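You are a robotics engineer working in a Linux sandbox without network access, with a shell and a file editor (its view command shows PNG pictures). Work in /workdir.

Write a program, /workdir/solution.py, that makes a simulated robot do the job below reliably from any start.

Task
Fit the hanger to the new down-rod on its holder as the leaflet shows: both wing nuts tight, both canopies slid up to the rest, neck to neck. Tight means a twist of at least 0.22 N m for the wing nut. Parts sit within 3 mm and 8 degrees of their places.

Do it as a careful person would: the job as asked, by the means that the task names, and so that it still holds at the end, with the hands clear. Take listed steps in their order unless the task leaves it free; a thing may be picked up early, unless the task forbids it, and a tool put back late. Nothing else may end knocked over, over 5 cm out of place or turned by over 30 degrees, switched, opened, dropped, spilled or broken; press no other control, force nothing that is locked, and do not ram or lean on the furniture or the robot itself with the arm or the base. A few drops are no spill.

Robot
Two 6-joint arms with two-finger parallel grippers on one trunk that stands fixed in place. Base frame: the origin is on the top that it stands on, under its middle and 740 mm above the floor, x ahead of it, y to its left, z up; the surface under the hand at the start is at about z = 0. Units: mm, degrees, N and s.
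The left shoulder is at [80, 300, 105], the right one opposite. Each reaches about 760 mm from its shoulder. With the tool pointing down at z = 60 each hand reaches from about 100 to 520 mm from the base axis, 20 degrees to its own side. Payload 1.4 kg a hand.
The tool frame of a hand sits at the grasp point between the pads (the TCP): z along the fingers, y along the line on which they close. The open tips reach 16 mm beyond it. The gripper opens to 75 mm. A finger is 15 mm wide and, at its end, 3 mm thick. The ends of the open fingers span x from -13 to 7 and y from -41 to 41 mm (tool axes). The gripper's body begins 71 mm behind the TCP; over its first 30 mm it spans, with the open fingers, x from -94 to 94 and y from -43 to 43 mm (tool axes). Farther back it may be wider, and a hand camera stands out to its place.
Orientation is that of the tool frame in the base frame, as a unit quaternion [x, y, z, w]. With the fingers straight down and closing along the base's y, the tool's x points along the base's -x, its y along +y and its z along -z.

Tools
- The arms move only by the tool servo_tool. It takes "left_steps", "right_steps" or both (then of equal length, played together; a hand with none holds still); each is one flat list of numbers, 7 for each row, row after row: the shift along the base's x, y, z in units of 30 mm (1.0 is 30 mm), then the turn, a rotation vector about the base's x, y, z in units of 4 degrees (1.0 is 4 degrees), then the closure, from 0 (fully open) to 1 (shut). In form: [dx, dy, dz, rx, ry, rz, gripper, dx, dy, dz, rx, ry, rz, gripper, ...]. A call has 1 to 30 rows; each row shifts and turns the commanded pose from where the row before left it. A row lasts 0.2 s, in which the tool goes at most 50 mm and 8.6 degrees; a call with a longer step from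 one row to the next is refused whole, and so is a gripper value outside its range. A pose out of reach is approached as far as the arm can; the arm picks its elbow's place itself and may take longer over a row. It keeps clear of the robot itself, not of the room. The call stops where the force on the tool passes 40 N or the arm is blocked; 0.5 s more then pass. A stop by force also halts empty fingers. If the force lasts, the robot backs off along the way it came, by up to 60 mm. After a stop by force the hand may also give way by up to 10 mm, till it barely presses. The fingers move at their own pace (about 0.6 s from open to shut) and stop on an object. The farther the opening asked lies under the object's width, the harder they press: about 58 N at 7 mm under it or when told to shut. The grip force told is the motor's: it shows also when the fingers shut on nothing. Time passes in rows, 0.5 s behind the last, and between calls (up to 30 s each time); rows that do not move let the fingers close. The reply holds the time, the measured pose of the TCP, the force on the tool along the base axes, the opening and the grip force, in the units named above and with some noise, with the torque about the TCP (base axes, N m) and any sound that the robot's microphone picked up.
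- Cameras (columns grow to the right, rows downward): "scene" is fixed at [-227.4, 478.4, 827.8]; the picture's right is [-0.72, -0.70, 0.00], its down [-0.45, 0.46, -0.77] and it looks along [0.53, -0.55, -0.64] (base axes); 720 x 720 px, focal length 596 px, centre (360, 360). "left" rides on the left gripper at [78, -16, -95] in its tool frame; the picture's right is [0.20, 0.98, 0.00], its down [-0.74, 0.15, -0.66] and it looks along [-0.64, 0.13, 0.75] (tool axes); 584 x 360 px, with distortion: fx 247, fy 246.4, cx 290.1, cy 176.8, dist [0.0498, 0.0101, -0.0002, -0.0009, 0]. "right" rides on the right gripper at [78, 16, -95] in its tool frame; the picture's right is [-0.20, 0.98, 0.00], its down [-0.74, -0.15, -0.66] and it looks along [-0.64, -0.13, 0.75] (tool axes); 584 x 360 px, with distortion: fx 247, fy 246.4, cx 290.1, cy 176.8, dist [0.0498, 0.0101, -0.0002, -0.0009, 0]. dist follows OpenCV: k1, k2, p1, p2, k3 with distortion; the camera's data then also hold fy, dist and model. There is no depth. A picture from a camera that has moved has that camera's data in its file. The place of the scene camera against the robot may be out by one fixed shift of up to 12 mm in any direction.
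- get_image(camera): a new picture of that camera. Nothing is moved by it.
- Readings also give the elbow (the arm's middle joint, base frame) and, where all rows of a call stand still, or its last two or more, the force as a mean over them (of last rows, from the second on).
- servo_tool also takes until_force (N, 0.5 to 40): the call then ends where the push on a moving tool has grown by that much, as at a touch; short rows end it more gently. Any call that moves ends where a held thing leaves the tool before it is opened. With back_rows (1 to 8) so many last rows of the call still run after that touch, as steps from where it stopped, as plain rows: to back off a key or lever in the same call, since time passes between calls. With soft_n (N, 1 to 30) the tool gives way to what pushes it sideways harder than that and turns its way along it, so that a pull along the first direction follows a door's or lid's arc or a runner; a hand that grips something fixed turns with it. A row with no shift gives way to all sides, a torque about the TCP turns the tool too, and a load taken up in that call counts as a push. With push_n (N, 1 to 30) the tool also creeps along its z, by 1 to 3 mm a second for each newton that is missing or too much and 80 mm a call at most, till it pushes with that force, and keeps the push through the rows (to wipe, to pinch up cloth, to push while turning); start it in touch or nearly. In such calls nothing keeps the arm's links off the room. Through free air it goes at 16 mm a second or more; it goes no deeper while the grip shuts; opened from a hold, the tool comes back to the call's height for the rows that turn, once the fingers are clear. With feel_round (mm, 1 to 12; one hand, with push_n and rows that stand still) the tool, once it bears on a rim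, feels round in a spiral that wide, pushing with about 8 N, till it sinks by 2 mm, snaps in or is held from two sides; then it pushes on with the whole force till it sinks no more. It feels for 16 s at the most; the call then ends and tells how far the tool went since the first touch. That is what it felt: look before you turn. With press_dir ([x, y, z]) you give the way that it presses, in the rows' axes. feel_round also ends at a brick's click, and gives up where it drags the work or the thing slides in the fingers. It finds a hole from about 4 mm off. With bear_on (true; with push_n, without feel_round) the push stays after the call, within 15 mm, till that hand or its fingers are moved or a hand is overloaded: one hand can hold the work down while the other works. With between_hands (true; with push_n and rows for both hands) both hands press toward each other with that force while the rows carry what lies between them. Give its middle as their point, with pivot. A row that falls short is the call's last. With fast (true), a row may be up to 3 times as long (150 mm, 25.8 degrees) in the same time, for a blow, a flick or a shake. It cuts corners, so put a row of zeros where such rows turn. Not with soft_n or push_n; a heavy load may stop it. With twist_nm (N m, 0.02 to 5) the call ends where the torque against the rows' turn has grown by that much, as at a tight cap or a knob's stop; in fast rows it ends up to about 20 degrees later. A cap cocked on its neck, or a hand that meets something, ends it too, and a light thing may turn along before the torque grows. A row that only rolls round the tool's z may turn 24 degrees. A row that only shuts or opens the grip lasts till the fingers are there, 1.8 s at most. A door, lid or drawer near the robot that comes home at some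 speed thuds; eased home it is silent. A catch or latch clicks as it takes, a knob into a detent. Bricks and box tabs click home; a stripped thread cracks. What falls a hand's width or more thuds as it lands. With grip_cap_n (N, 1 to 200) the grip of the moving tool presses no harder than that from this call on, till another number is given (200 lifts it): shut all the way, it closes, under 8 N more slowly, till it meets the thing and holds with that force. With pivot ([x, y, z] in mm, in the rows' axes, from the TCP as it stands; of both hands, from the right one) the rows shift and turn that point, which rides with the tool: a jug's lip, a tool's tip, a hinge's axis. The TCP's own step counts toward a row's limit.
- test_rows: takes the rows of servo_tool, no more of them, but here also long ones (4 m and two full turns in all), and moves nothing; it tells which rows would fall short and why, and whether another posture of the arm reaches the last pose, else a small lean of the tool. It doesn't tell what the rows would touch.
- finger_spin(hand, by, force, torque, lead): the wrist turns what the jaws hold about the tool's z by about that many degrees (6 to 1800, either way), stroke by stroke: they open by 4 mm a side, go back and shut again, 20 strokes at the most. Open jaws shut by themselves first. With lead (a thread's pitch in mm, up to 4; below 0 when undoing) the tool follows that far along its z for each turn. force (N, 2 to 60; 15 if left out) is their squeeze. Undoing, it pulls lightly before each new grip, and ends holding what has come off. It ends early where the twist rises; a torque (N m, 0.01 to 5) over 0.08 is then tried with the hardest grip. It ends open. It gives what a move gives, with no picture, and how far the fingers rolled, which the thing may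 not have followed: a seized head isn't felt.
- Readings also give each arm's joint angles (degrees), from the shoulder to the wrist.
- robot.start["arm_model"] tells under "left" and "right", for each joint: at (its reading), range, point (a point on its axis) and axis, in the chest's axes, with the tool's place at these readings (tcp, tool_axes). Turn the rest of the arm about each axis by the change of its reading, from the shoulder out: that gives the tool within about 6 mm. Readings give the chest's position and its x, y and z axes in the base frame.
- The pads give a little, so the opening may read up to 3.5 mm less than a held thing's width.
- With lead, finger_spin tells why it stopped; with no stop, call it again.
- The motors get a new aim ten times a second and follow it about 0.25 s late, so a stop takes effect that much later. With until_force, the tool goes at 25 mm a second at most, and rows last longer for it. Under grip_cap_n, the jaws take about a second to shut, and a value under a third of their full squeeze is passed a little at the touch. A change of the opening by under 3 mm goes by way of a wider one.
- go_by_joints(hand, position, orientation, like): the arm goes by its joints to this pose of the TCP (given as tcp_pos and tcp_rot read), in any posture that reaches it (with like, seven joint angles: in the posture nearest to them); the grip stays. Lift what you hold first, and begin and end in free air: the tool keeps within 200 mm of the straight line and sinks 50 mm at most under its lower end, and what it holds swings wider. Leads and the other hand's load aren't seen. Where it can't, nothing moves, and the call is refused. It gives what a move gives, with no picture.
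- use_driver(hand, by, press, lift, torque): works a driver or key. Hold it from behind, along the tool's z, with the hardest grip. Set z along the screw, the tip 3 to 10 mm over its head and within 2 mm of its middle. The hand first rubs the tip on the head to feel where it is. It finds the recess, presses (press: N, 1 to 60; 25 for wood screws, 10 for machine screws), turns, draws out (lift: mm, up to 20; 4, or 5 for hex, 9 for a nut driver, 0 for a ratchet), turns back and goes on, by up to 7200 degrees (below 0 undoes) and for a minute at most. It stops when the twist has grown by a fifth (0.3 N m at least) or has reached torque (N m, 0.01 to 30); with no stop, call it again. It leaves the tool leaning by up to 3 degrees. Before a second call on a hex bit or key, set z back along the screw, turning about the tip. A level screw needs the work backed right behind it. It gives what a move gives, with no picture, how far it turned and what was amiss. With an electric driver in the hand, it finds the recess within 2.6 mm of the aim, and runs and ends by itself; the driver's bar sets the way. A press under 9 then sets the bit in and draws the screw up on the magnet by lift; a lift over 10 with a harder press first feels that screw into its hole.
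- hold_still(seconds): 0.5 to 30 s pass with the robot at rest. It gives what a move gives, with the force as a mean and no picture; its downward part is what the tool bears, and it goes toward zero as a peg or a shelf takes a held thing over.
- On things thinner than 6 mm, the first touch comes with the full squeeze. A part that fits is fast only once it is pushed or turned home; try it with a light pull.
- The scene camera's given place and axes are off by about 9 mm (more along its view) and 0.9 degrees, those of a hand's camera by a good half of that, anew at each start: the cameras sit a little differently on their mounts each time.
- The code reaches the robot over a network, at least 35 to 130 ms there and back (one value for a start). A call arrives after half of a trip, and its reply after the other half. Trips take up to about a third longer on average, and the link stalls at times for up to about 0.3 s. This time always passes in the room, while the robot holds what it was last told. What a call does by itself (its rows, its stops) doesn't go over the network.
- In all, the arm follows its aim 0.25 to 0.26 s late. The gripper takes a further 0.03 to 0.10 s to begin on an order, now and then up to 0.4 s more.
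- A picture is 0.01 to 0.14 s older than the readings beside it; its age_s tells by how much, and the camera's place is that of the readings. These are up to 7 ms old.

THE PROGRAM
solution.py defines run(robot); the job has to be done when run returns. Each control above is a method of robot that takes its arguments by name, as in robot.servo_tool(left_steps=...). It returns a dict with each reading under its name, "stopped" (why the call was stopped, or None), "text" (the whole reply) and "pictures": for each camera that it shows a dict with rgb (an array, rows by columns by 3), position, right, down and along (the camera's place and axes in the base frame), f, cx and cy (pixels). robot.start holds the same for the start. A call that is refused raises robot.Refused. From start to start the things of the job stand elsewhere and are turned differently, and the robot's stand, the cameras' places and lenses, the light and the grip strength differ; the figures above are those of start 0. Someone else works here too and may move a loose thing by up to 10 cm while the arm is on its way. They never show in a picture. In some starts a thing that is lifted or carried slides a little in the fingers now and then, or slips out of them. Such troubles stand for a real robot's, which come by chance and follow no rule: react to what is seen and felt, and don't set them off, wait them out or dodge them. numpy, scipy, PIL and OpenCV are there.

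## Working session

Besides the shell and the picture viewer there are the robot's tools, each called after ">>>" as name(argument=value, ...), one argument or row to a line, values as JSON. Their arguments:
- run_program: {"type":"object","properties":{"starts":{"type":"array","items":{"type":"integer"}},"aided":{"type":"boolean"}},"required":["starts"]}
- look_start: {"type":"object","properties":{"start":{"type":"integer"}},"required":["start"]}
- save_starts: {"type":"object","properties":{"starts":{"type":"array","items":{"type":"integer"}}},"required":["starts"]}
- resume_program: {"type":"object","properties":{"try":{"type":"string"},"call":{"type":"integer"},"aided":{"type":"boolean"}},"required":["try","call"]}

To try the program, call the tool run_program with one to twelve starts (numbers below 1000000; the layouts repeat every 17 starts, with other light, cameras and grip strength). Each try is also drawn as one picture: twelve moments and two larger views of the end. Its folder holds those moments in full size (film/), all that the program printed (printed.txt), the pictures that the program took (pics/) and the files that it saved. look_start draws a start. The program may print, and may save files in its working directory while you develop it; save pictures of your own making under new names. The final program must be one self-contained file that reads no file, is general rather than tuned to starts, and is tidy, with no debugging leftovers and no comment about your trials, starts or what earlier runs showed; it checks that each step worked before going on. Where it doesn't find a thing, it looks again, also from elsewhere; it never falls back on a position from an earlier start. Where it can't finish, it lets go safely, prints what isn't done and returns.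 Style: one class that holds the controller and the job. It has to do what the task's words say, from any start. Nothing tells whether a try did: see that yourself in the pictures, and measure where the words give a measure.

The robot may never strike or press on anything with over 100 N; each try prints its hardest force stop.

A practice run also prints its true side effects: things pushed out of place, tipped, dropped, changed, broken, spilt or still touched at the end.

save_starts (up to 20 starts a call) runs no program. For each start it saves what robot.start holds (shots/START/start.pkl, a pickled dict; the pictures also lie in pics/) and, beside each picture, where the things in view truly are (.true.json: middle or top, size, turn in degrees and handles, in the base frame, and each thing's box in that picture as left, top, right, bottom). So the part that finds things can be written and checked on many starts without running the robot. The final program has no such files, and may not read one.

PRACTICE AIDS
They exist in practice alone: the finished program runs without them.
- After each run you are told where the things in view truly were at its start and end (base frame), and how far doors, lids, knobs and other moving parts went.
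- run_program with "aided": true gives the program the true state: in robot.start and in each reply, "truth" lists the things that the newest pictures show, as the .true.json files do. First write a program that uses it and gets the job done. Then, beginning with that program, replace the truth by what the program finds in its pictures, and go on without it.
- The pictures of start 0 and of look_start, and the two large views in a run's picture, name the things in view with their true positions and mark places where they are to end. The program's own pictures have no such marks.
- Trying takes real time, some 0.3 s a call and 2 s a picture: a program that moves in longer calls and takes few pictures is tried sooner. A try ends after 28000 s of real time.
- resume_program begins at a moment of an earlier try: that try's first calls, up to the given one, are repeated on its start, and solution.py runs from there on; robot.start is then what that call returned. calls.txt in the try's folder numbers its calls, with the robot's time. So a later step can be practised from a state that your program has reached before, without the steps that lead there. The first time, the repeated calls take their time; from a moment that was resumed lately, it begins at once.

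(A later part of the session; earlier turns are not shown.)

```bash
cd /workdir && cat src/a_geometry.py src/b_models.py
```

```text
import os

os.environ.setdefault("OPENBLAS_NUM_THREADS", "1")

from types import SimpleNamespace as Record

import cv2
import numpy as np
from scipy.spatial import cKDTree
from scipy.spatial.transform import Rotation

cv2.setNumThreads(1)

# --------------------------------------------------------------------------
# Poses: 4 x 4 matrices, in millimetres and degrees
# --------------------------------------------------------------------------

X, Y, Z = np.eye(3)


def unit(v):
    v = np.asarray(v, float)
    return v / (np.linalg.norm(v, axis=-1, keepdims=True) + 1e-12)


def turn(axis, degrees=1.0):
    """Rotation matrix for the rotation vector axis * degrees."""
    return cv2.Rodrigues(np.radians(np.asarray(axis, float) * degrees))[0]


def turn_of(matrix):
    """Rotation vector in degrees."""
    return np.degrees(Rotation.from_matrix(matrix[..., :3, :3]).as_rotvec())


def turn_onto(a, b):
    """The least rotation that takes direction a to direction b."""
    axis = np.cross(a, b)
    sine = np.linalg.norm(axis)
    if sine < 1e-9:
        return np.eye(3) if np.dot(a, b) > 0 else turn(unit(np.cross(a, [0.3, 0.5, 0.8])), 180)
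    return turn(axis / sine, np.degrees(np.arctan2(sine, np.dot(a, b))))


def angle_between(a, b):
    return np.degrees(np.arccos(np.clip(unit(a) @ unit(b), -1, 1)))


def wrap(angle, period=360.0):
    return (angle + period / 2) % period - period / 2


def heading(v):
    return np.degrees(np.arctan2(v[1], v[0]))


def pose(position=(0, 0, 0), rotation=None):
    result = np.eye(4)
    result[:3, 3] = position
    if rotation is not None:
        result[:3, :3] = rotation
    return result


def inverse(frame):
    return pose(-frame[:3, 3] @ frame[:3, :3], frame[:3, :3].T)


def apply(frame, points):
    return np.asarray(points, float) @ frame[:3, :3].T + frame[:3, 3]


def shifted(frame, shift):
    return pose(frame[:3, 3] + shift, frame[:3, :3])


def turned(frame, rotation, about=None):
    about = frame[:3, 3] if about is None else about
    return pose(about + rotation @ (frame[:3, 3] - about), rotation @ frame[:3, :3])


def nudged(frame, step):
    """Shift by step[:3] and turn about the frame's origin by step[3:], both in the outer axes."""
    return pose(frame[:3, 3] + step[:3], turn(step[3:]) @ frame[:3, :3])


def difference(target, frame):
    """The step with which nudged takes frame to target."""
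    return np.r_[target[:3, 3] - frame[:3, 3], turn_of(target[:3, :3] @ frame[:3, :3].T)]


# --------------------------------------------------------------------------
# The arms: base, shoulder, elbow, wrist pitch, wrist yaw and roll
# --------------------------------------------------------------------------

HANDS = ("left", "right")
ROOTS = {"left": pose((60, 300, 105)), "right": pose((60, -300, 105))}
JOINT_AXES = np.array([Z, Y, Y, Y, X, Z])
JOINT_SPINS = np.cross(np.eye(3), JOINT_AXES[:, None])
JOINT_STEPS = np.array([[0, 0, 0], [20, 0, 0], [0, 0, 264], [-60, 0, 245], [0, 0, 73.6], [0, 0, 0]], float)
WRIST_TO_TOOL = np.array([44.0, 0.0, 166.7])
JOINT_LOW = np.array([-148.0, -88.0, 30.0, -88.0, -88.0, -118.0])
JOINT_HIGH = np.array([148.0, 118.0, 175.0, 88.0, 88.0, 118.0])
LINK_MASSES = ((1, 1.4, (0, 0, 130)), (2, 1.0, (-55, 0, 125)), (3, 0.45, (-20, 0, 60)),
               (4, 0.4, (0, 0, 35)), (5, 0.7, (10, 0, 80)))
DOWN = np.diag([-1.0, 1.0, -1.0])


def link_frames(root, joints):
    """For postures (..., 6): the frames (..., 7, 4, 4) of the six links and, last, of the tool."""
    angles = np.radians(joints)[..., None, None]
    links = np.tile(np.eye(4), np.shape(joints) + (1, 1))
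    links[..., :3, :3] += np.sin(angles) * JOINT_SPINS + (1 - np.cos(angles)) * (JOINT_SPINS @ JOINT_SPINS)
    links[..., :3, 3] = JOINT_STEPS
    frames = [root]
    for joint in range(6):
        frames.append(frames[-1] @ links[..., joint, :, :])
    return np.stack(frames[1:] + [frames[-1] @ pose(WRIST_TO_TOOL)], -3)


def tool_at(root, joints):
    return link_frames(root, joints)[..., -1, :, :]


def joints_for(root, tool):
    """Joint angles for tool poses (..., 4, 4); out of reach, the elbow's angle falls below its range."""
    tool = inverse(root) @ tool
    axes = tool[..., :3, :3]
    wrist = tool[..., :3, 3] - axes @ WRIST_TO_TOOL
    base = np.arctan2(wrist[..., 1], wrist[..., 0])
    cos, sin = np.cos(base)[..., None], np.sin(base)[..., None]
    ahead = cos * axes[..., 0, :] + sin * axes[..., 1, :]
    aside = cos * axes[..., 1, :] - sin * axes[..., 0, :]
    pitch = np.arctan2(ahead[..., 2], axes[..., 2, 2]) % (2 * np.pi)
    yaw = -np.arcsin(np.clip(aside[..., 2], -1, 1))
    roll = np.arctan2(aside[..., 0], aside[..., 1])
    link = JOINT_STEPS[4, 2]
    reach = np.hypot(wrist[..., 0], wrist[..., 1]) - JOINT_STEPS[1, 0] - link * np.sin(pitch)
    height = wrist[..., 2] - link * np.cos(pitch)
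    upper, fore = JOINT_STEPS[2, 2], np.linalg.norm(JOINT_STEPS[3])
    cosine = (reach ** 2 + height ** 2 - upper ** 2 - fore ** 2) / (2 * upper * fore)
    bend = np.arccos(np.clip(cosine, -1, 1))
    shoulder = np.arctan2(reach, height) - np.arctan2(fore * np.sin(bend), upper + fore * np.cos(bend))
    elbow = bend + np.arctan2(-JOINT_STEPS[3, 0], JOINT_STEPS[3, 2])
    return np.degrees(np.stack([base, shoulder, elbow, pitch - shoulder - elbow, yaw, roll], -1))


def joint_margin(joints):
    return np.minimum(joints - JOINT_LOW, JOINT_HIGH - joints).min(-1)


def gravity_torques(joints):
    frames = link_frames(np.eye(4), joints)
    axes = np.einsum("...ijk,ik->...ij", frames[..., :6, :3, :3], JOINT_AXES)
    torques = np.zeros(np.shape(joints))
    for link, mass, middle in LINK_MASSES:
        levers = (frames[..., link, :3, :] @ np.r_[middle, 1])[..., None, :] - frames[..., :6, :3, 3]
        torques[..., :link + 1] += mass * 9.81e-3 * np.cross(levers, axes)[..., :link + 1, 2]
    return torques


# --------------------------------------------------------------------------
# Meshes of convex quadrilaterals
# --------------------------------------------------------------------------

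MAT, WOOD, STEEL, BRASS, RUBBER, BROWN, HAND, OTHER = range(8)


def loft(rings, material):
    """The surface through closed rings that run anticlockwise, from the bottom outwards and up."""
    rings = np.asarray(rings, float)
    ahead = np.roll(rings, -1, 1)
    quads = np.stack([rings[:-1], ahead[:-1], ahead[1:], rings[1:]], 2)
    normals = unit(np.cross(quads[..., 2, :] - quads[..., 0, :], quads[..., 3, :] - quads[..., 1, :]))
    ends = np.concatenate([np.stack([rings[1:-1], ahead[1:-1]], 2), np.stack([rings[:-1], rings[1:]], 2)])
    sides = np.concatenate([np.stack([normals[:-1], normals[1:]], 2),
                            np.stack([np.roll(normals, 1, 1), normals], 2)])
    ends, sides = ends.reshape(-1, 2, 3), sides.reshape(-1, 2, 3)
    bent = (sides[:, 0] * sides[:, 1]).sum(1) < 0.9999
    quads, normals = quads.reshape(-1, 4, 3), normals.reshape(-1, 3)
    return Record(quads=quads, normals=normals, materials=np.full(len(quads), material),
                  edges=ends[bent], sides=sides[bent])


def joined(*meshes):
    return Record(**{name: np.concatenate([vars(mesh)[name] for mesh in meshes]) for name in vars(meshes[0])})


def placed(mesh, frame):
    axes = frame[:3, :3].T
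    return Record(quads=apply(frame, mesh.quads), normals=mesh.normals @ axes, materials=mesh.materials,
                  edges=apply(frame, mesh.edges), sides=mesh.sides @ axes)


def ring(outline, z):
    return np.c_[outline, np.full(len(outline), z)]


def circle(radius, count, start=0.0):
    angles = np.radians(start + np.arange(count) * 360.0 / count)
    return radius * np.c_[np.cos(angles), np.sin(angles)]


def lathe(profile, material, count=24, start=0.0):
    """The body of revolution about z of a profile of (radius, z) pairs."""
    return loft([ring(circle(radius, count, start), z) for radius, z in profile], material)


def tube(outer, inner, low, high, material, count=24):
    profile = [(inner, low), (outer, low), (outer, high), (inner, high), (inner, low), (outer, low)]
    return lathe(profile, material, count)


def prism(bottom, top, material):
    """The convex body between two quadrilaterals."""
    bottom, top = np.asarray(bottom, float), np.asarray(top, float)
    mesh = loft([bottom * 0 + bottom.mean(0), bottom, top, top * 0 + top.mean(0)], material)
    keep = [0, 4, 5, 6, 7, 8]
    mesh.quads, mesh.normals, mesh.materials = mesh.quads[keep], mesh.normals[keep], mesh.materials[keep]
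    mesh.quads[0], mesh.quads[-1] = bottom[::-1], top
    return mesh


def box(x0, x1, y0, y1, z0, z1, material=WOOD):
    outline = np.array([[x0, y0], [x1, y0], [x1, y1], [x0, y1]])
    return prism(ring(outline, z0), ring(outline, z1), material)
# --------------------------------------------------------------------------
# Solids (boxes and upright cylinders) for clearance checks
# --------------------------------------------------------------------------


def block(x0, x1, y0, y1, z0, z1, frame=np.eye(4), is_round=False):
    """One row: middle, axes, half sizes and whether it is round about its z."""
    low, high = np.array([x0, y0, z0], float), np.array([x1, y1, z1], float)
    return np.r_[apply(frame, (low + high) / 2), frame[:3, :3].T.ravel(), np.abs(high - low) / 2, is_round][None]


def drum(radius, low, high, frame=np.eye(4)):
    return block(-radius, radius, -radius, radius, low, high, frame, True)


def moved(solids, frame):
    axes = solids[:, 3:12].reshape(-1, 3, 3) @ frame[:3, :3].T
    return np.c_[apply(frame, solids[:, :3]), axes.reshape(-1, 9), solids[:, 12:]]


def distances(solids, points):
    """Signed distances (solids, points)."""
    axes = solids[:, 3:12].reshape(-1, 3, 3).astype(np.float32)
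    local = np.abs(axes @ points.T.astype(np.float32) - axes @ solids[:, :3, None].astype(np.float32))
    is_round = solids[:, 15] > 0
    local[is_round, 0] = np.hypot(local[is_round, 0], local[is_round, 1])
    local[is_round, 1] = -1e3
    local -= solids[:, 12:15, None].astype(np.float32)
    return np.sqrt((np.maximum(local, 0) ** 2).sum(1)) + np.minimum(local.max(1), 0)


def beads(start, end, radius, count):
    return np.c_[np.linspace(start, end, count), np.full(count, radius)]


# --------------------------------------------------------------------------
# The gripper, in the tool's frame
# --------------------------------------------------------------------------

TIP = 16.0
OPEN = 75.0
# Sections of a finger: z, front x, back x, inner and outer face from the jaw's plane.
FINGER = np.array([[-56, 6.2, -86.0, 4.3, 24.0], [-44, 5.8, -63.0, 3.2, 20.9], [-32, 5.8, -47.9, 1.9, 15.9],
                   [-20, 5.7, -36.5, 1.1, 10.8], [-8, 5.4, -25.2, 0.0, 6.8], [4, 5.55, -15.9, 0.0, 4.7],
                   [12, 5.4, -9.1, 0.0, 3.4], [TIP, 5.1, -4.6, 0.0, 2.8]])
BODY_BALLS = np.concatenate([
    beads([-84, -36, -78], [-4, -36, -78], 16, 4), beads([-84, 36, -78], [-4, 36, -78], 16, 4),
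    beads([-84, 0, -78], [-4, 0, -78], 16, 4), beads([-44, 0, -105], [-44, 0, -175], 36, 3),
    [[-80, 0, -105, 22]], beads([0, 0, -135], [55, 0, -115], 15, 3)])
LINK_BALLS = ((1, beads([0, 0, 170], [0, 0, 264], 48, 3)), (2, beads([-60, 0, 40], [-60, 0, 245], 42, 5)),
              (3, beads([-40, 0, 10], [0, 0, 74], 42, 3)))


def finger_mesh(width):
    fingers = []
    for side in (-1, 1):
        rings = []
        for z, front, back, inner, outer in FINGER:
            low, high = sorted((side * (width / 2 + inner), side * (width / 2 + outer)))
            rings.append(ring([[back, low], [front, low], [front, high], [back, high]], z))
        fingers.append(loft(rings + [rings[-1] * 0 + rings[-1].mean(0)], HAND))
    return joined(*fingers)


def gripper_mask(view, tool, width):
    """Where the gripper covers its own camera's picture."""
    mask = np.zeros(view.rgb.shape[:2], np.uint8)
    roots = [box(-60, 8, *sorted((side * width / 2, side * (width / 2 + 27))), -68, -47) for side in (-1, 1)]
    for quad in project(view, apply(tool, joined(finger_mesh(width), *roots).quads)):
        cv2.fillConvexPoly(mask, np.round(quad.clip(-2000, 2000) * 8).astype(np.int32), 1, shift=3)
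    mask[int(project(view, apply(tool, [[-5, -40, -60], [-5, 40, -60]]))[:, 1].min()) - 12:] = 1
    return cv2.dilate(mask, cv2.getStructuringElement(cv2.MORPH_ELLIPSE, (5, 5)))


def finger_balls():
    """Balls (x, y from the jaw's plane, z, radius) over one finger."""
    balls = []
    for z in (TIP, 13, 10, 6, 2, -3, -9, -16, -24, -33, -44, -56, -64):
        front, back, inner, outer = (np.interp(z, FINGER[:, 0], column) for column in FINGER.T[1:])
        count = int((front - back) / (4 + (TIP - z) / 5)) + 2
        balls += [beads([back, y, z], [front, y, z], max(0, -z - 3) / 16, count) for y in (inner, outer)]
    return np.concatenate(balls)


FINGER_BALLS = finger_balls()


def gripper_balls(hand, width):
    finger = FINGER_BALLS + [0, width / 2, 0, 0]
    camera = [[85, -18 if hand == "left" else 18, -103, 20]]
    return np.concatenate([finger, finger * [1, -1, 1, 1], BODY_BALLS, camera])


# --------------------------------------------------------------------------
# The bench, in a frame on the table under the holder's outer pocket
# --------------------------------------------------------------------------

PITCH = 64.0
HOLDER_TOP = 40.0
POCKET_DEPTH = 5.5
REST_END = -221.0


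def plate_with_hole(x, y0, y1, low, high, hole, floor, material):
    """A block of half width x with an upright hole down to the floor; the hole's outline starts towards +x."""
    middle, count = hole.mean(0), len(hole)
    corners = np.array([[x, middle[1]], [x, y1], [-x, y1], [-x, middle[1]], [-x, y0], [x, y0], [x, middle[1]]])
    marks = np.round(np.array([0, 0.14, 0.36, 0.5, 0.64, 0.86, 1]) * count)
    rim = np.stack([np.interp(np.arange(count), marks, column) for column in corners.T], 1)
    rings = [ring(hole, low), ring(rim, low), ring(rim, high), ring(hole, high), ring(hole, floor)]
    return loft(rings + [ring(rim, low) if floor == low else ring(hole * 0 + middle, floor)], material)


def bench_models():
    """The mesh and the solids of the holder, the tray, the racks, the peg board and the leaflet's stand."""
    boxes = [(-26, 26, -207, -92, 0, 8), (-26, 26, REST_END, -207, 0, 43), (-174.8, 70, 86.1, 236.1, 0, 8),
             (-143, -127, -214, 46, 0, 3), (-168.3, -152.5, -505, -315, 0, 3), (65, 78, -632, -448, 0, 77.5)]
    meshes = [plate_with_hole(26, low, high, 0, HOLDER_TOP, circle(9, 6) + [0, y], HOLDER_TOP - 0.1, WOOD)
              for y, low, high in ((0, -32, 26), (-PITCH, -92, -32))]
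    meshes[0].materials[-6:] = OTHER
    solids = [block(-26, 26, -92, 26, 0, HOLDER_TOP)]
    for side in (-1, 1):
        boxes += [(*sorted((side * 10.5, side * 20)), REST_END, -207, 43, 54),
                  (-166.8, -133, 157.1 + side * 38, 165.1 + side * 38, 8, 16),
                  (-179.3, -141.5, -418 + side * 95.4, -402 + side * 95.4, 0, 8)]
        boxes += [(x, x + 7.6, -418 + side * 95.4, -402 + side * 95.4, 8, 16) for x in (-179.3, -149.1)]
        boxes += [(-151, -119, -88 + side * y, -80 + side * y, 0, 12) for y in (48, 92)]
        cup, peg = pose((39.5, 161.1 + side * 38, 0)), pose((65, -540 + side * 54, 52), turn(Y, -81))
        meshes += [placed(tube(12, 8.8, 8, 11.5, WOOD, 16), cup),
                   placed(lathe([(8.5, 0), (8.5, 56), (0, 56)], WOOD, 16), peg)]
        solids += [drum(12, 0, 11.5, cup), drum(9, 0, 57, peg)]
    solids += [block(*sizes) for sizes in boxes]
    solids += [block(-4, 60, -215, 215, 0, 305, LEAFLET), block(59, 275, -380, 66, 58, 80),
               block(66, 275, -365, -325, 0, 60), block(66, 275, 11, 51, 0, 60),
               block(270, 400, -1200, 1200, 0, 900), block(195, 275, -1200, 1200, 142, 182),
               block(240, 275, -1200, 1200, 180, 900), block(15, 275, 340, 1200, 0, 170)]
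    return joined(*meshes, *[box(*sizes) for sizes in boxes]), np.concatenate(solids)


LEAFLET = pose((66, -157, 76), turn(Y, 21))
BENCH_MESH, BENCH_SOLIDS = bench_models()
ROBOT_SOLIDS = np.concatenate([drum(55, 0, 60), block(-120, 35, -35, 35, 0, 1000)]
                              + [drum(60, 0, 150, pose((60, y, 0))) for y in (-300, 300)]
                              + [block(20, 100, y - 102, y + 102, 0, 5) for y in (-300, 300)])


# --------------------------------------------------------------------------
# The parts, each in a frame at its middle with z along its bore or shank
# --------------------------------------------------------------------------


def bolt_mesh():
    return joined(lathe([(0, -21), (7.45, -21), (7.45, -16.1), (0, -16.1)], STEEL, 6),
                  lathe([(3.85, -16.1), (3.85, 20.1), (3.1, 20.9), (0, 20.9)], STEEL, 14))


def strap_mesh():
    halves = [plate_with_hole(12.9, *sorted((0, side * 47)), -1.3, 1.3, circle(4.55, 16) + [0, side * PITCH / 2],
                              -1.3, STEEL) for side in (-1, 1)]
    return placed(joined(*halves), pose(rotation=turn(Z, 90)))


def reel_mesh():
    return lathe([(6.9, -8.6), (20.1, -8.6), (20.1, -7.6), (15.6, -2), (15.6, 2), (20.1, 7.6), (20.1, 8.6),
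                  (6.9, 8.6), (6.9, -8.6), (20.1, -8.6)], RUBBER, 28)


def nut_mesh():
    edge = np.array([[7.3, -7.8], [18.4, 0.1], [19.3, 5.7], [17.2, 8.8], [12.1, 8.2], [5.9, -0.7]])
    middle = edge * 0 + edge.mean(0)
    wing = loft([ring(middle, -1.8), ring(edge, -1.8), ring(edge, 1.8), ring(middle, 1.8)], BRASS)
    return joined(tube(7.55, 4.3, -8.7, -0.4, BRASS, 18),
                  *[placed(wing, pose(rotation=turn(Z, angle) @ turn(X, 90))) for angle in (0, 180)])


def rod_mesh():
    radius, meshes = 9.35, []
    for x in (-ROD_HOLE, ROD_HOLE):
        flat = circle(4.25, 14)
        rim = np.c_[flat + [x, 0], np.sqrt(radius ** 2 - flat[:, 1] ** 2) + 0.05]
        hole = loft([rim, rim * 0 + [x, 0, radius + 0.3]], OTHER)
        hole.edges = np.stack([rim, np.roll(rim, -1, 0)], 1)
        out, inward = unit(hole.edges.mean(1) * [0, 1, 1]), unit([x, 0, radius] - hole.edges.mean(1))
        hole.sides = np.stack([unit(out + 0.35 * inward), unit(out - 0.35 * inward)], 1)
        meshes += [hole, placed(hole, pose(rotation=turn(X, 180)))]
    return joined(placed(tube(radius, 8.4, -150.2, 150.2, BROWN), pose(rotation=turn(Y, 90))), *meshes)


def canopy_mesh():
    dome = [(13.5, -10.3), (18.5, -8.8), (26.8, -2.3), (32, 2.7), (36.3, 8.7), (38.7, 14.7), (40, 20.7)]
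    inside = [(radius - 1.8, z + 1) for radius, z in dome[:1:-1]]
    return lathe([(10.4, -26), (13.5, -26), *dome, (40, 25.6), (38.4, 25.6), *inside, (10.4, -6.3), (10.4, -26),
                  (13.5, -26)], BROWN, 30)


def pinches_round(heights, width, depths, count=24):
    """Pinches (point, closing direction, width, depth of the fingertips under the point) across a round part."""
    return [[0, 0, z, *direction, 0, width, depth] for z in heights for direction in circle(1, count) for depth in depths]


def kind_of(name, mesh, solids, balls, pinches, turns, flips, rests):
    """turns and flips give the part's symmetry; rests are its tilts about x and y when it lies on a flat top."""
    rotations = [turn(Z, angle) @ turn(X, flip) for angle in np.arange(turns) * 360 / turns for flip in (0, 180)[:1 + flips]]
    corners = np.unique(mesh.quads.reshape(-1, 3).round(2), axis=0)
    rests = [turn([*tilt, 0]) for tilt in rests]
    return Record(name=name, mesh=mesh, solids=np.concatenate(solids), balls=np.array(balls, float), corners=corners,
                  pinches=np.array(pinches, float), turns=turns, radius=np.linalg.norm(corners, axis=1).max(),
                  symmetries=np.array([pose(rotation=rotation) for rotation in rotations]),
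                  rests=[pose((0, 0, -(corners @ rest[2]).min()), rest) for rest in rests])


ROD_HOLE = 135.2
ALONG_X = pose(rotation=turn(Y, 90))
BOLT = kind_of("bolt", bolt_mesh(), [drum(7.5, -21, -16), drum(4, -16, 21)], beads(-14 * Z, 14 * Z, 8, 3),
               pinches_round((2, 10), 7.8, (3.5, 9)), 6, False, [(0, 0), (94.2, 0)])
STRAP = kind_of("strap", strap_mesh(), [block(-47, 47, -13, 13, -1.5, 1.5)],
                np.r_[beads([-45, -11, 0], [45, -11, 0], 3, 9), beads([-45, 11, 0], [45, 11, 0], 3, 9)],
                [[x, 0, 0, 0, side, 0, 26, 1.4] for x in (-14, -7, 0, 7, 14) for side in (-1, 1)], 2, True, [(0, 0)])
BUSH = kind_of("bush", tube(6.4, 4.45, -9.1, 9.1, BRASS, 18), [drum(6.5, -9.3, 9.3)], beads(-4 * Z, 4 * Z, 8, 2),
               pinches_round((0,), 13, (2, 5)), 24, True, [(0, 0), (90, 0)])
ROD = kind_of("rod", rod_mesh(), [drum(9.5, -150, 150, ALONG_X)], beads(-145 * X, 145 * X, 10.5, 22),
              [[x, 0, 0, 0, *direction, 19, 6] for x in (-75, -55, -35, 35, 55, 75) for direction in circle(1, 24)],
              2, True, [(0, 0)])
REEL = kind_of("reel", reel_mesh(), [drum(20, -9, 9)], np.c_[ring(circle(12, 8), 0), np.full(8, 11)],
               pinches_round((0,), 40, (8,)), 24, True, [(0, 0)])
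WASHER = kind_of("washer", tube(11.95, 4.45, -0.8, 0.8, STEEL), [drum(12, -1, 1)],
                 np.c_[ring(circle(10, 8), 0), np.full(8, 2.5)], pinches_round((0,), 24, (0.9,)), 24, True, [(0, 0)])
NUT = kind_of("wing nut", nut_mesh(), [drum(7.5, -9, -0.5), block(-19.5, 19.5, -2, 2, -4, 9)],
              [[0, 0, -3, 8], [-13, 0, 3, 7], [13, 0, 3, 7]],
              [[0, 0, -4.5, 0, side, 0, 15, 3] for side in (-1, 1)], 2, False, [(0, 0), (123, 0)])
CANOPY = kind_of("canopy", canopy_mesh(), [drum(13.5, -26, -10), drum(24, -10, -4), drum(32, -4, 3), drum(40, 3, 26)],
                 np.r_[np.c_[ring(circle(25, 10), 12), np.full(10, 17)], [[0, 0, -14, 17]]],
                 pinches_round((-18.5,), 27, (7,)), 24, False, [(0, 0), (53, 0), (180, 0)])
```

```bash
cd /workdir && cat src/c_vision.py src/d_planning.py
```

```text
# --------------------------------------------------------------------------
# Pictures and the edges of meshes in them
# --------------------------------------------------------------------------


def lens_of(picture):
    return Record(focal=np.array([picture["f"], picture.get("fy", picture["f"])], float),
                  centre=np.array([picture["cx"], picture["cy"]], float),
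                  warp=np.array(picture.get("dist", np.zeros(5)), float), size=picture["rgb"].shape[1::-1])


def camera_of(picture):
    axes = np.array([picture["right"], picture["down"], picture["along"]], float).T
    return pose(picture["position"], Rotation.from_matrix(axes).as_matrix())


def to_pixels(lens, local):
    """Pixels of points given in the camera's frame."""
    flat = local[..., :2] / np.maximum(local[..., 2:], 1.0)
    k1, k2, p1, p2, k3 = lens.warp
    x, y = flat[..., 0], flat[..., 1]
    square = np.minimum(x * x + y * y, 4.0)
    scale = 1 + square * (k1 + square * (k2 + square * k3))
    warped = np.stack([x * scale + 2 * p1 * x * y + p2 * (square + 2 * x * x),
                       y * scale + 2 * p2 * x * y + p1 * (square + 2 * y * y)], -1)
    return warped * lens.focal + lens.centre - 0.5


def project(view, points):
    return to_pixels(view.lens, (np.asarray(points, float) - view.camera[:3, 3]) @ view.camera[:3, :3])


def rays_of(lens, pixels):
    """Directions (x, y, 1) in the camera's frame."""
    matrix = np.array([[lens.focal[0], 0, lens.centre[0] - 0.5], [0, lens.focal[1], lens.centre[1] - 0.5], Z])
    pixels = np.asarray(pixels, float)
    flat = cv2.undistortPointsIter(pixels.reshape(-1, 1, 2), matrix, lens.warp, None, None, (1, 12, 0))
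    return np.c_[flat.reshape(-1, 2), np.ones(len(flat))].reshape(pixels.shape[:-1] + (3,))


def in_frame(lens, pixels, border=3):
    return ((pixels >= border) & (pixels < np.array(lens.size) - 1 - border)).all(-1)


def sample(image, pixels, method=cv2.INTER_LINEAR):
    """The image's values at pixels (rows, columns, 2)."""
    pixels = pixels.astype(np.float32)
    return cv2.remap(image, pixels[..., 0], pixels[..., 1], method, borderMode=cv2.BORDER_REPLICATE)


def cast(scene, rays):
    """For rays (x, y, 1) from the origin of the scene's frame: the depth of the first face and its index."""
    facing = np.einsum("ij,ij->i", scene.normals, scene.quads[:, 0])
    flat = scene.quads[..., :2] / np.maximum(scene.quads[..., 2:], 1e-3)
    low, high = rays[:, :2].min(0), rays[:, :2].max(0)
    faces = np.flatnonzero((facing < 0) & (scene.quads[..., 2].max(1) > 0)
                           & (flat.max(1) >= low).all(1) & (flat.min(1) <= high).all(1))
    depth, first = np.full(len(rays), np.inf), np.full(len(rays), -1)
    if len(faces):
        quads, directions = scene.quads[faces], rays.astype(np.float32)
        walls = unit(np.cross(np.roll(quads, -1, 1), quads)).astype(np.float32)
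        inside = directions @ walls[:, 0].T >= -1e-6
        for corner in range(1, 4):
            inside &= directions @ walls[:, corner].T >= -1e-6
        ray, face = np.nonzero(inside)
        face = faces[face]
        along = facing[face] / np.minimum(np.einsum("ij,ij->i", scene.normals[face], rays[ray]), -1e-9)
        order = np.argsort(-along)
        depth[ray[order]], first[ray[order]] = along[order], face[order]
    return depth, first


def outline(view, mesh, frame, around=None, spacing=3.0, border=3):
    """Visible points on the mesh's edges, each with its normal in the picture and what lies on either side."""
    to_camera = inverse(view.camera)
    body = placed(mesh, to_camera @ frame)
    front = np.einsum("ijk,ik->ij", body.sides, body.edges[:, 0]) < 0
    crease = np.einsum("ij,ij->i", body.sides[:, 0], body.sides[:, 1]) < 0.82
    edges = np.flatnonzero(((front[:, 0] != front[:, 1]) | (crease & front.all(1)))
                           & (body.edges[..., 2].min(1) > 15))
    ends = to_pixels(view.lens, body.edges[edges])
    counts = np.minimum(np.linalg.norm(ends[:, 1] - ends[:, 0], axis=1), 600) / spacing
    counts = np.diff(np.floor(np.r_[0, np.cumsum(counts)] + 0.5)).astype(int)
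    edge = np.repeat(edges, counts)
    share = (np.arange(len(edge)) - np.repeat(np.cumsum(counts) - counts, counts) + 0.5) / np.repeat(counts, counts)
    step = body.edges[edge, 1] - body.edges[edge, 0]
    local = body.edges[edge, 0] + share[:, None] * step
    pixels = to_pixels(view.lens, local)
    keep = np.flatnonzero(in_frame(view.lens, pixels, border))
    if view.hidden is not None and len(keep) and border > 0:
        keep = keep[sample(view.hidden, pixels[None, keep], cv2.INTER_NEAREST)[0] == 0]
    if not len(keep):
        return None
    edge, share, step, local, pixels = edge[keep], share[keep], step[keep], local[keep], pixels[keep]
    tangent = unit(to_pixels(view.lens, local + 0.05 * unit(step)) - pixels)
    normals = np.c_[tangent[:, 1], -tangent[:, 0]]
    scene = body if around is None else joined(body, placed(around, to_camera))
    rays = local / local[:, 2:]
    aside = np.c_[normals / view.lens.focal, np.zeros(len(rays))]
    depth, face = (a.reshape(3, -1) for a in cast(scene, np.concatenate([rays, rays - aside, rays + aside])))
    materials = np.r_[scene.materials, MAT][face[1:]]
    facing = np.r_[scene.normals, [to_camera[:3, 2]]][face[1:]]
    with np.errstate(invalid="ignore"):
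        jump = ~(np.abs(depth[1] - depth[2]) < 5)
    folded = (facing[0] * facing[1]).sum(1) < 0.85
    seen = (depth[0] > local[:, 2] - 0.6) & (face[1:].max(0) >= 0) & ((materials[0] != materials[1]) | folded | jump)
    if not seen.any():
        return None
    points = mesh.edges[edge, 0] + share[:, None] * (mesh.edges[edge, 1] - mesh.edges[edge, 0])
    return Record(points=points[seen], pixels=pixels[seen], normals=normals[seen], materials=materials.T[seen],
                  edge=edge[seen], share=share[seen], weight=elbow_room(pixels[seen], normals[seen], spacing))


def elbow_room(pixels, normals, spacing):
    """A weight for each point of an outline: low where another edge runs too close beside it to be told apart."""
    a, b = cKDTree(pixels).query_pairs(2.5 + spacing / 2, output_type="ndarray").T
    apart = np.abs(((pixels[a] - pixels[b]) * normals[a]).sum(1))
    crowded = (np.abs((normals[a] * normals[b]).sum(1)) > 0.97) & (apart > 0.6) & (apart < 2.8)
    weight = np.ones(len(pixels))
    weight[np.r_[a[crowded], b[crowded]]] = 0.15
    return weight


def profiles(view, line, reach):
    """The colours across the outline in steps of half a pixel, and those steps."""
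    steps = np.arange(-2 * reach - 4, 2 * reach + 4.5) / 2
    across = line.pixels[:, None] + steps[:, None] * line.normals[:, None]
    along = (line.normals @ [[0, 1], [-1, 0]])[:, None]
    colours = sum(sample(view.rgb, across + k * along, cv2.INTER_CUBIC).astype(np.float32) for k in (-0.8, 0, 0.8))
    return cv2.GaussianBlur(colours / 3, (5, 1), 1.0), steps


REDNESS = np.array([0, 1, 0, 1, 0, 1, 0, 0])


def find_edges(view, line, reach):
    """For each point of the outline: how far along its normal the picture's edge lies, and how clear it is."""
    colours, steps = profiles(view, line, reach)
    slope = colours[:, 2:] - colours[:, :-2]
    red, green, blue = slope.transpose(2, 0, 1)
    strength = np.sqrt((red + green + blue) ** 2 / 9 + 2 * (red - green) ** 2 + (green - blue) ** 2)
    expected = REDNESS[line.materials[:, 1]] - REDNESS[line.materials[:, 0]]
    expected = expected * (line.materials.min(1) == MAT)
    warmth = (colours[..., 0] - colours[..., 1]) / (colours.mean(2) + 20)
    change = expected[:, None] * (warmth[:, 8:] - warmth[:, :-8])
    likely = np.where(expected[:, None] != 0, np.clip(change / 0.12, 0.02, 1), 1.0)
    before, middle, after = strength[:, 2:-4], strength[:, 3:-3], strength[:, 4:-2]
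    clarity = middle / (colours.mean(2)[:, 4:-4] * 0.04 + 3)
    score = np.where((middle >= before) & (middle > after), clarity / (1 + clarity / 4), 0) * likely
    best = (score * np.exp(-0.5 * (steps[4:-4] / (0.7 * reach)) ** 2)).argmax(1)
    rows = np.arange(len(best))
    a, b, c = before[rows, best], middle[rows, best], after[rows, best]
    offsets = steps[4:-4][best] + 0.25 * np.clip((c - a) / np.maximum(2 * b - a - c, 1e-6), -1, 1)
    return offsets, np.clip((score[rows, best] - 0.5) / 1.5, 0, 1)


def edge_jacobian(view, line, points, pivot):
    """How the outline moves along its normals as its points shift (mm) and turn (degrees) about the pivot."""
    pixels = project(view, points)
    slope = np.stack([((project(view, points + 0.1 * axis) - pixels) * line.normals).sum(1) / 0.1
                      for axis in np.eye(3)], 1)
    return np.c_[slope, np.radians(np.cross(points - pivot, slope))]


def edge_field(view, blur):
    """The direction of the picture's edges as a doubled angle, of length 1 on a clear edge, spread by blur pixels."""
    if blur not in view.fields:
        if 0 not in view.fields:
            colours = cv2.GaussianBlur(view.rgb.astype(np.float32), (0, 0), 0.8)
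            floor = (colours.mean(2) * 0.025 + 1.5) ** 2
            mixed = cv2.transform(colours, np.array([[1 / 3, 1 / 3, 1 / 3], [1.4, -1.4, 0], [0, 1, -1]]))
            dx, dy = (cv2.Sobel(mixed, -1, k, 1 - k, scale=1 / 8) for k in (1, 0))
            xx, xy, yy = (dx * dx).sum(2), (dx * dy).sum(2), (dy * dy).sum(2)
            peak = cv2.dilate(xx + yy, np.ones((3, 3)))
            view.fields[0] = np.dstack([xx - yy, 2 * xy]) / (peak + floor)[..., None]
            if view.hidden is not None:
                view.fields[0][view.hidden > 0] = 0
        if blur:
            view.fields[blur] = cv2.GaussianBlur(view.fields[0], (0, 0), blur) * np.hypot(1, blur)
    return view.fields[blur]


def edge_scores(view, points, normals, blur):
    """How well edges run through the points (trials, count, 3) across these normals, for each point."""
    pixels = project(view, points)
    field = sample(edge_field(view, blur), pixels)
    doubled = np.stack([normals[..., 0] ** 2 - normals[..., 1] ** 2, 2 * normals[..., 0] * normals[..., 1]], -1)
    return np.minimum((field * doubled).sum(-1), 1) * in_frame(view.lens, pixels, 1)


def lattice(*axes):
    return np.stack(np.meshgrid(*axes, indexing="ij"), -1).reshape(-1, len(axes))


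def subset(line, keep):
    return Record(**{name: values[keep] for name, values in vars(line).items()})


# --------------------------------------------------------------------------
# Fitting poses. A spread is a matrix (6, n) that takes n unit errors to a step of the pose.
# --------------------------------------------------------------------------


def spread_of(*sizes):
    return np.diag(np.array(sizes, float))


def trial_scores(views, lines, frame, steps, blur):
    """The number of outline points that lie on edges, for each step away from the frame."""
    rotations = Rotation.from_rotvec(np.radians(steps[:, 3:])).as_matrix() @ frame[:3, :3]
    scores = np.zeros(len(steps))
    for view, line in zip(views, lines):
        if line is not None:
            points = line.points.astype(np.float32) @ rotations.transpose(0, 2, 1).astype(np.float32)
            scores += edge_scores(view, points + (frame[:3, 3] + steps[:, :3])[:, None], line.normals, blur).sum(1)
    return scores


def search(views, lines, frame, spread, blurs, count=1500, seed=0):
    """The errors within the spread with which the outlines match the edges best, by narrowing random trials."""
    chance = np.random.default_rng(seed)
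    basis = np.linalg.svd(spread, full_matrices=False)[2]
    trials = chance.normal(0, 1.2, (2 * count, len(basis)))
    for stage, blur in enumerate(blurs):
        scores = trial_scores(views, lines, frame, trials @ basis @ spread.T, blur)
        scores *= 1 - 0.004 * (trials ** 2).sum(1)
        best = trials[np.argsort(-scores)[:count // (25 * (stage + 1))]]
        pairs = best[chance.integers(len(best), size=(3, count))]
        trials = np.r_[best, pairs[0] + 0.25 * (pairs[1] - pairs[2])
                       + chance.normal(0, 0.12 / (stage + 1), pairs[0].shape)]
    return best[0] @ basis


def fit(views, mesh, frame, spread, reaches=(4, 2, 2), around=None, errors=None, spacing=3.0, keep=None):
    """Bring the mesh's outline onto the edges in the views, near the frame within the spread."""
    errors = np.zeros(spread.shape[1]) if errors is None else errors
    firmness, support, total = np.eye(len(errors)), 0.0, 0
    for reach in reaches:
        current = nudged(frame, spread @ errors)
        found = []
        for view, own in zip(views, mesh if isinstance(mesh, list) else [mesh] * len(views)):
            line = outline(view, own, current, around, spacing)
            if line is not None and keep is not None:
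                line = subset(line, keep(line)) if keep(line).any() else None
            if line is not None:
                slopes = edge_jacobian(view, line, apply(current, line.points), current[:3, 3])
                found.append((slopes @ spread, *find_edges(view, line, reach), line.weight))
        if not found:
            break
        slopes, offsets, clarity, room = (np.concatenate(column) for column in zip(*found))
        step = np.zeros(len(errors))
        for tolerance in np.maximum(reach * np.array([0.7, 0.5, 0.35, 0.25, 0.25]), 0.7):
            weights = room * clarity / (1 + ((offsets - slopes @ step) / tolerance) ** 2) ** 2 * spacing / 3
            firmness = np.eye(len(errors)) + (slopes.T * weights) @ slopes
            step = np.linalg.solve(firmness, slopes.T @ (weights * offsets) - errors)
        errors = errors + step
        support, total = (room * clarity * (np.abs(offsets - slopes @ step) < 0.9)).sum(), room.sum()
    doubt = np.linalg.inv(firmness)
    return Record(frame=nudged(frame, spread @ errors), errors=errors, doubt=doubt, support=support, total=total,
                  share=support / max(total, 1), spread=spread @ np.linalg.cholesky(doubt))


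def widened(spread, *more):
    """The spread of the sum of independent errors, with six columns at most."""
    axes, sizes, _ = np.linalg.svd(np.hstack([spread, *more]), full_matrices=False)
    return (axes * sizes)[:, sizes > 1e-3]


def seen_from(frame, spread):
    """A spread given in the frame's axes, in the outer axes."""
    return np.r_[frame[:3, :3] @ spread[:3], frame[:3, :3] @ spread[3:]]


def locate(views, kind, frame, spread, around):
    """Fit a part in the views; where its pose is too loosely known for that, search first."""
    loose = np.linalg.norm(spread[:3], 2) + np.radians(np.linalg.norm(spread[3:], 2)) * min(kind.radius, 50) / 2
    loose *= views[0].lens.focal[0] / np.linalg.norm(frame[:3, 3] - views[0].camera[:3, 3])
    errors = None
    if loose > 2.5:
        lines = [outline(view, kind.mesh, frame, around, spacing=2 + kind.radius / 20) for view in views]
        blurs = (4, 2, 1, 1) if loose > 12 else (2, 1, 1)
        errors = search(views, lines, frame, spread, blurs, int(np.clip(60 * loose, 300, 1200)))
    return fit(views, kind.mesh, frame, spread, (3, 2, 2), around, errors, spacing=2 + kind.radius / 60)


def fit_widely(view, mesh, frame, spread, around):
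    """The best of several fits from different beginnings, for a pose that is only roughly known."""
    line, fits = outline(view, mesh, frame, spacing=8, border=-40), []
    for seed in range(4):
        errors = None if line is None else search([view], [line], frame, spread, (8, 6, 4, 3, 2), seed=seed)
        fits.append(fit([view], mesh, frame, spread, (8, 6, 4, 3, 2, 2), around, errors, spacing=4))
        if fits[-1].share > 0.72:
            break
    return max(fits, key=lambda found: found.support * found.share)


def find_bench(view):
    """Where the bench stands in the frame of this distant view's camera pose."""
    best = (-np.inf, None)
    for y in np.arange(-500, 501, 125):
        for yaw in (-8, -4, 0, 4, 8):
            frame = pose((450, y, 0), turn(Z, yaw))
            line = outline(view, BENCH_MESH, frame, spacing=6, border=-100)
            if line is not None:
                steps = lattice(np.arange(-100, 101, 6), np.arange(-63, 64, 6), *[[0]] * 4)
                scores = trial_scores([view], [line], frame, steps, 2)
                best = max(best, (scores.max(), shifted(frame, steps[scores.argmax(), :3])), key=lambda pair: pair[0])
    spread = spread_of(6, 6, 8, 0.6, 0.6, 1.2)
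    errors = search([view], [outline(view, BENCH_MESH, best[1], spacing=5)], best[1], spread, (2, 1, 1), 600)
    return fit([view], BENCH_MESH, best[1], spread, (3, 2, 2), errors=errors)
# --------------------------------------------------------------------------
# Clearance and paths
# --------------------------------------------------------------------------

UPPER_ARM = block(-40, 40, -50, 50, -40, 300)


def carried(frames, balls):
    """The middles of balls that ride with frames: (frames, balls, 3)."""
    return balls[:, :3] @ frames[:, :3, :3].transpose(0, 2, 1) + frames[:, None, :3, 3]


def gaps_to(solids, points, radii, beyond=40.0):
    """For each set of balls its least distance to the solids, up to beyond."""
    gaps = np.full(len(points), beyond)
    middles = points.mean(1)
    spans = (np.linalg.norm(points - middles[:, None], axis=2) + radii).max(1)
    near = distances(solids, middles) < spans + beyond
    for solid, sets in zip(solids[:, None], near):
        if sets.any():
            found = distances(solid, points[sets].reshape(-1, 3)).reshape(-1, len(radii))
            gaps[sets] = np.minimum(gaps[sets], (found - radii).min(1))
    return gaps


def clearance(root, joints, balls, solids, spare=0.0):
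    """The least gap of the arm and the tool's balls to the solids and the table; all but the fingertips keep spare."""
    frames = link_frames(root, np.atleast_2d(joints))
    low = balls[:, 2] > -30
    arm = np.concatenate([carried(frames[:, link], link_balls) for link, link_balls in LINK_BALLS], 1)
    groups = [(carried(frames[:, 6], balls[part]), balls[part, 3]) for part in (low, ~low)]
    groups.append((arm, np.concatenate([link_balls[:, 3] for _, link_balls in LINK_BALLS])))
    gaps = [np.minimum(gaps_to(solids, points, radii), (points[..., 2] - radii).min(1))
            for points, radii in groups]
    upper_arm = np.linalg.inv(frames[:, 1]) @ frames[:, 6]
    own = gaps_to(UPPER_ARM, carried(upper_arm, balls[~low]), balls[~low, 3])
    return np.minimum(gaps[0], np.min([*gaps[1:], own], 0) - spare)


def arm_solids(frames):
    return np.concatenate([moved(UPPER_ARM, frames[1]), block(-100, 35, -50, 50, -40, 285, frames[2]),
                           block(-80, 45, -60, 60, -40, 110, frames[3]), block(-100, 105, -65, 65, -200, TIP, frames[6])])


def through(postures, step=2.5):
    """Postures in small steps along straight lines in joint space."""
    path = [np.array(postures[:1])]
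    for start, end in zip(postures, postures[1:]):
        count = int(np.abs((end - start) * [1, 1, 1, 0.6, 0.6, 0.35]).max() / step) + 1
        path.append(np.linspace(start, end, count + 1)[1:])
    return np.concatenate(path)


def free_path(root, start, goal, balls, solids, wanted=25.0):
    """A path in joint space that keeps the wanted gap, or near its ends the gap that these have; else None."""
    ends = np.minimum(clearance(root, [start, goal], balls, solids) - 1, wanted)
    chance = np.random.default_rng(0)
    for attempt in range(150):
        if attempt < 7:
            lift = np.array([0, -4.0 * attempt, 0, 0, 0, 0])
            vias = [start + lift, goal + lift]
        else:
            spread = np.array([8, 14, 14, 16, 10, 15]) * (0.5 + attempt / 100)
            vias = [start + share * (goal - start) + chance.normal([0, -20, 8, 0, 0, 0], spread)
                    for share in np.sort(chance.uniform(-0.2, 1.2, 2)).clip(0, 1)]
            first, last = chance.normal([0, -4, 1, 0, 0, 0], [1.5, 2, 2, 2, 0, 0], (2, 6))
            vias = [start + first, *vias, goal + last]
        path = through([start, *np.clip(vias, JOINT_LOW + 3, JOINT_HIGH - 3), goal] if attempt else [start, goal])
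        places = tool_at(root, path)[:, :3, 3]
        need = np.minimum(ends[:, None] + 0.2 * np.linalg.norm(places - places[[0, -1], None], axis=2), wanted).min(0)
        need -= np.abs(need) * 0.5 * min(1, attempt // 20 / 4)
        if all((clearance(root, path[k::4], balls, solids) >= need[k::4]).all() for k in (2, 0, 1, 3) if k < len(path)):
            return path
    return None


def between(start, end, count):
    """Poses along the straight line from start, which is left out, to end."""
    step = difference(end, start)
    return np.array([nudged(start, step * (k + 1) / count) for k in range(count)])


# --------------------------------------------------------------------------
# Grasps
# --------------------------------------------------------------------------

TILTS = np.arange(-37.5, 45.1, 7.5)


def pad_point(tilt, depth):
    """The point of the pad that lies depth above the finger's lowest point, with the camera tilted down by tilt."""
    aside, _, down = turn(Y, -tilt)
    corners = np.array([[FINGER[-1, 1], 0, TIP], [FINGER[-1, 2], 0, TIP]])
    low, high = corners[np.argsort(-corners @ down)]
    share = min(0.5, 0.45 * depth / max((low - high) @ down, 1e-6))
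    return ((low + share * (high - low)) @ aside) * aside + (low @ down - depth) * down


def grasps_of(kind, frame):
    """Tool poses that pinch the part where it lies, with the tilt and the width of each."""
    pinches = kind.pinches[np.abs(kind.pinches[:, 3:6] @ frame[2, :3]) < 0.72]
    points, closing = apply(frame, pinches[:, :3]), pinches[:, 3:6] @ frame[:3, :3].T
    down = unit(closing * closing[:, 2:] - Z)
    tools = np.tile(np.eye(4), (len(TILTS), len(pinches), 1, 1))
    for tool, tilt in zip(tools, TILTS):
        tool[:, :3, :3] = np.stack([np.cross(closing, down), closing, down], -1) @ turn(Y, -tilt)
        pads = {depth: pad_point(tilt, depth) for depth in set(pinches[:, 7])}
        tool[:, :3, 3] = points - np.einsum("nij,nj->ni", tool[:, :3, :3], [pads[depth] for depth in pinches[:, 7]])
    return tools.reshape(-1, 4, 4), np.repeat(TILTS, len(pinches)), np.tile(pinches[:, 6], len(TILTS))


def all_shifted(frames, shifts):
    frames = np.array(frames)
    frames[..., :3, 3] += shifts
    return frames


def backed(tools, distance):
    """Tool poses drawn back along the fingers."""
    return all_shifted(tools, -distance * tools[..., :3, 2])
```

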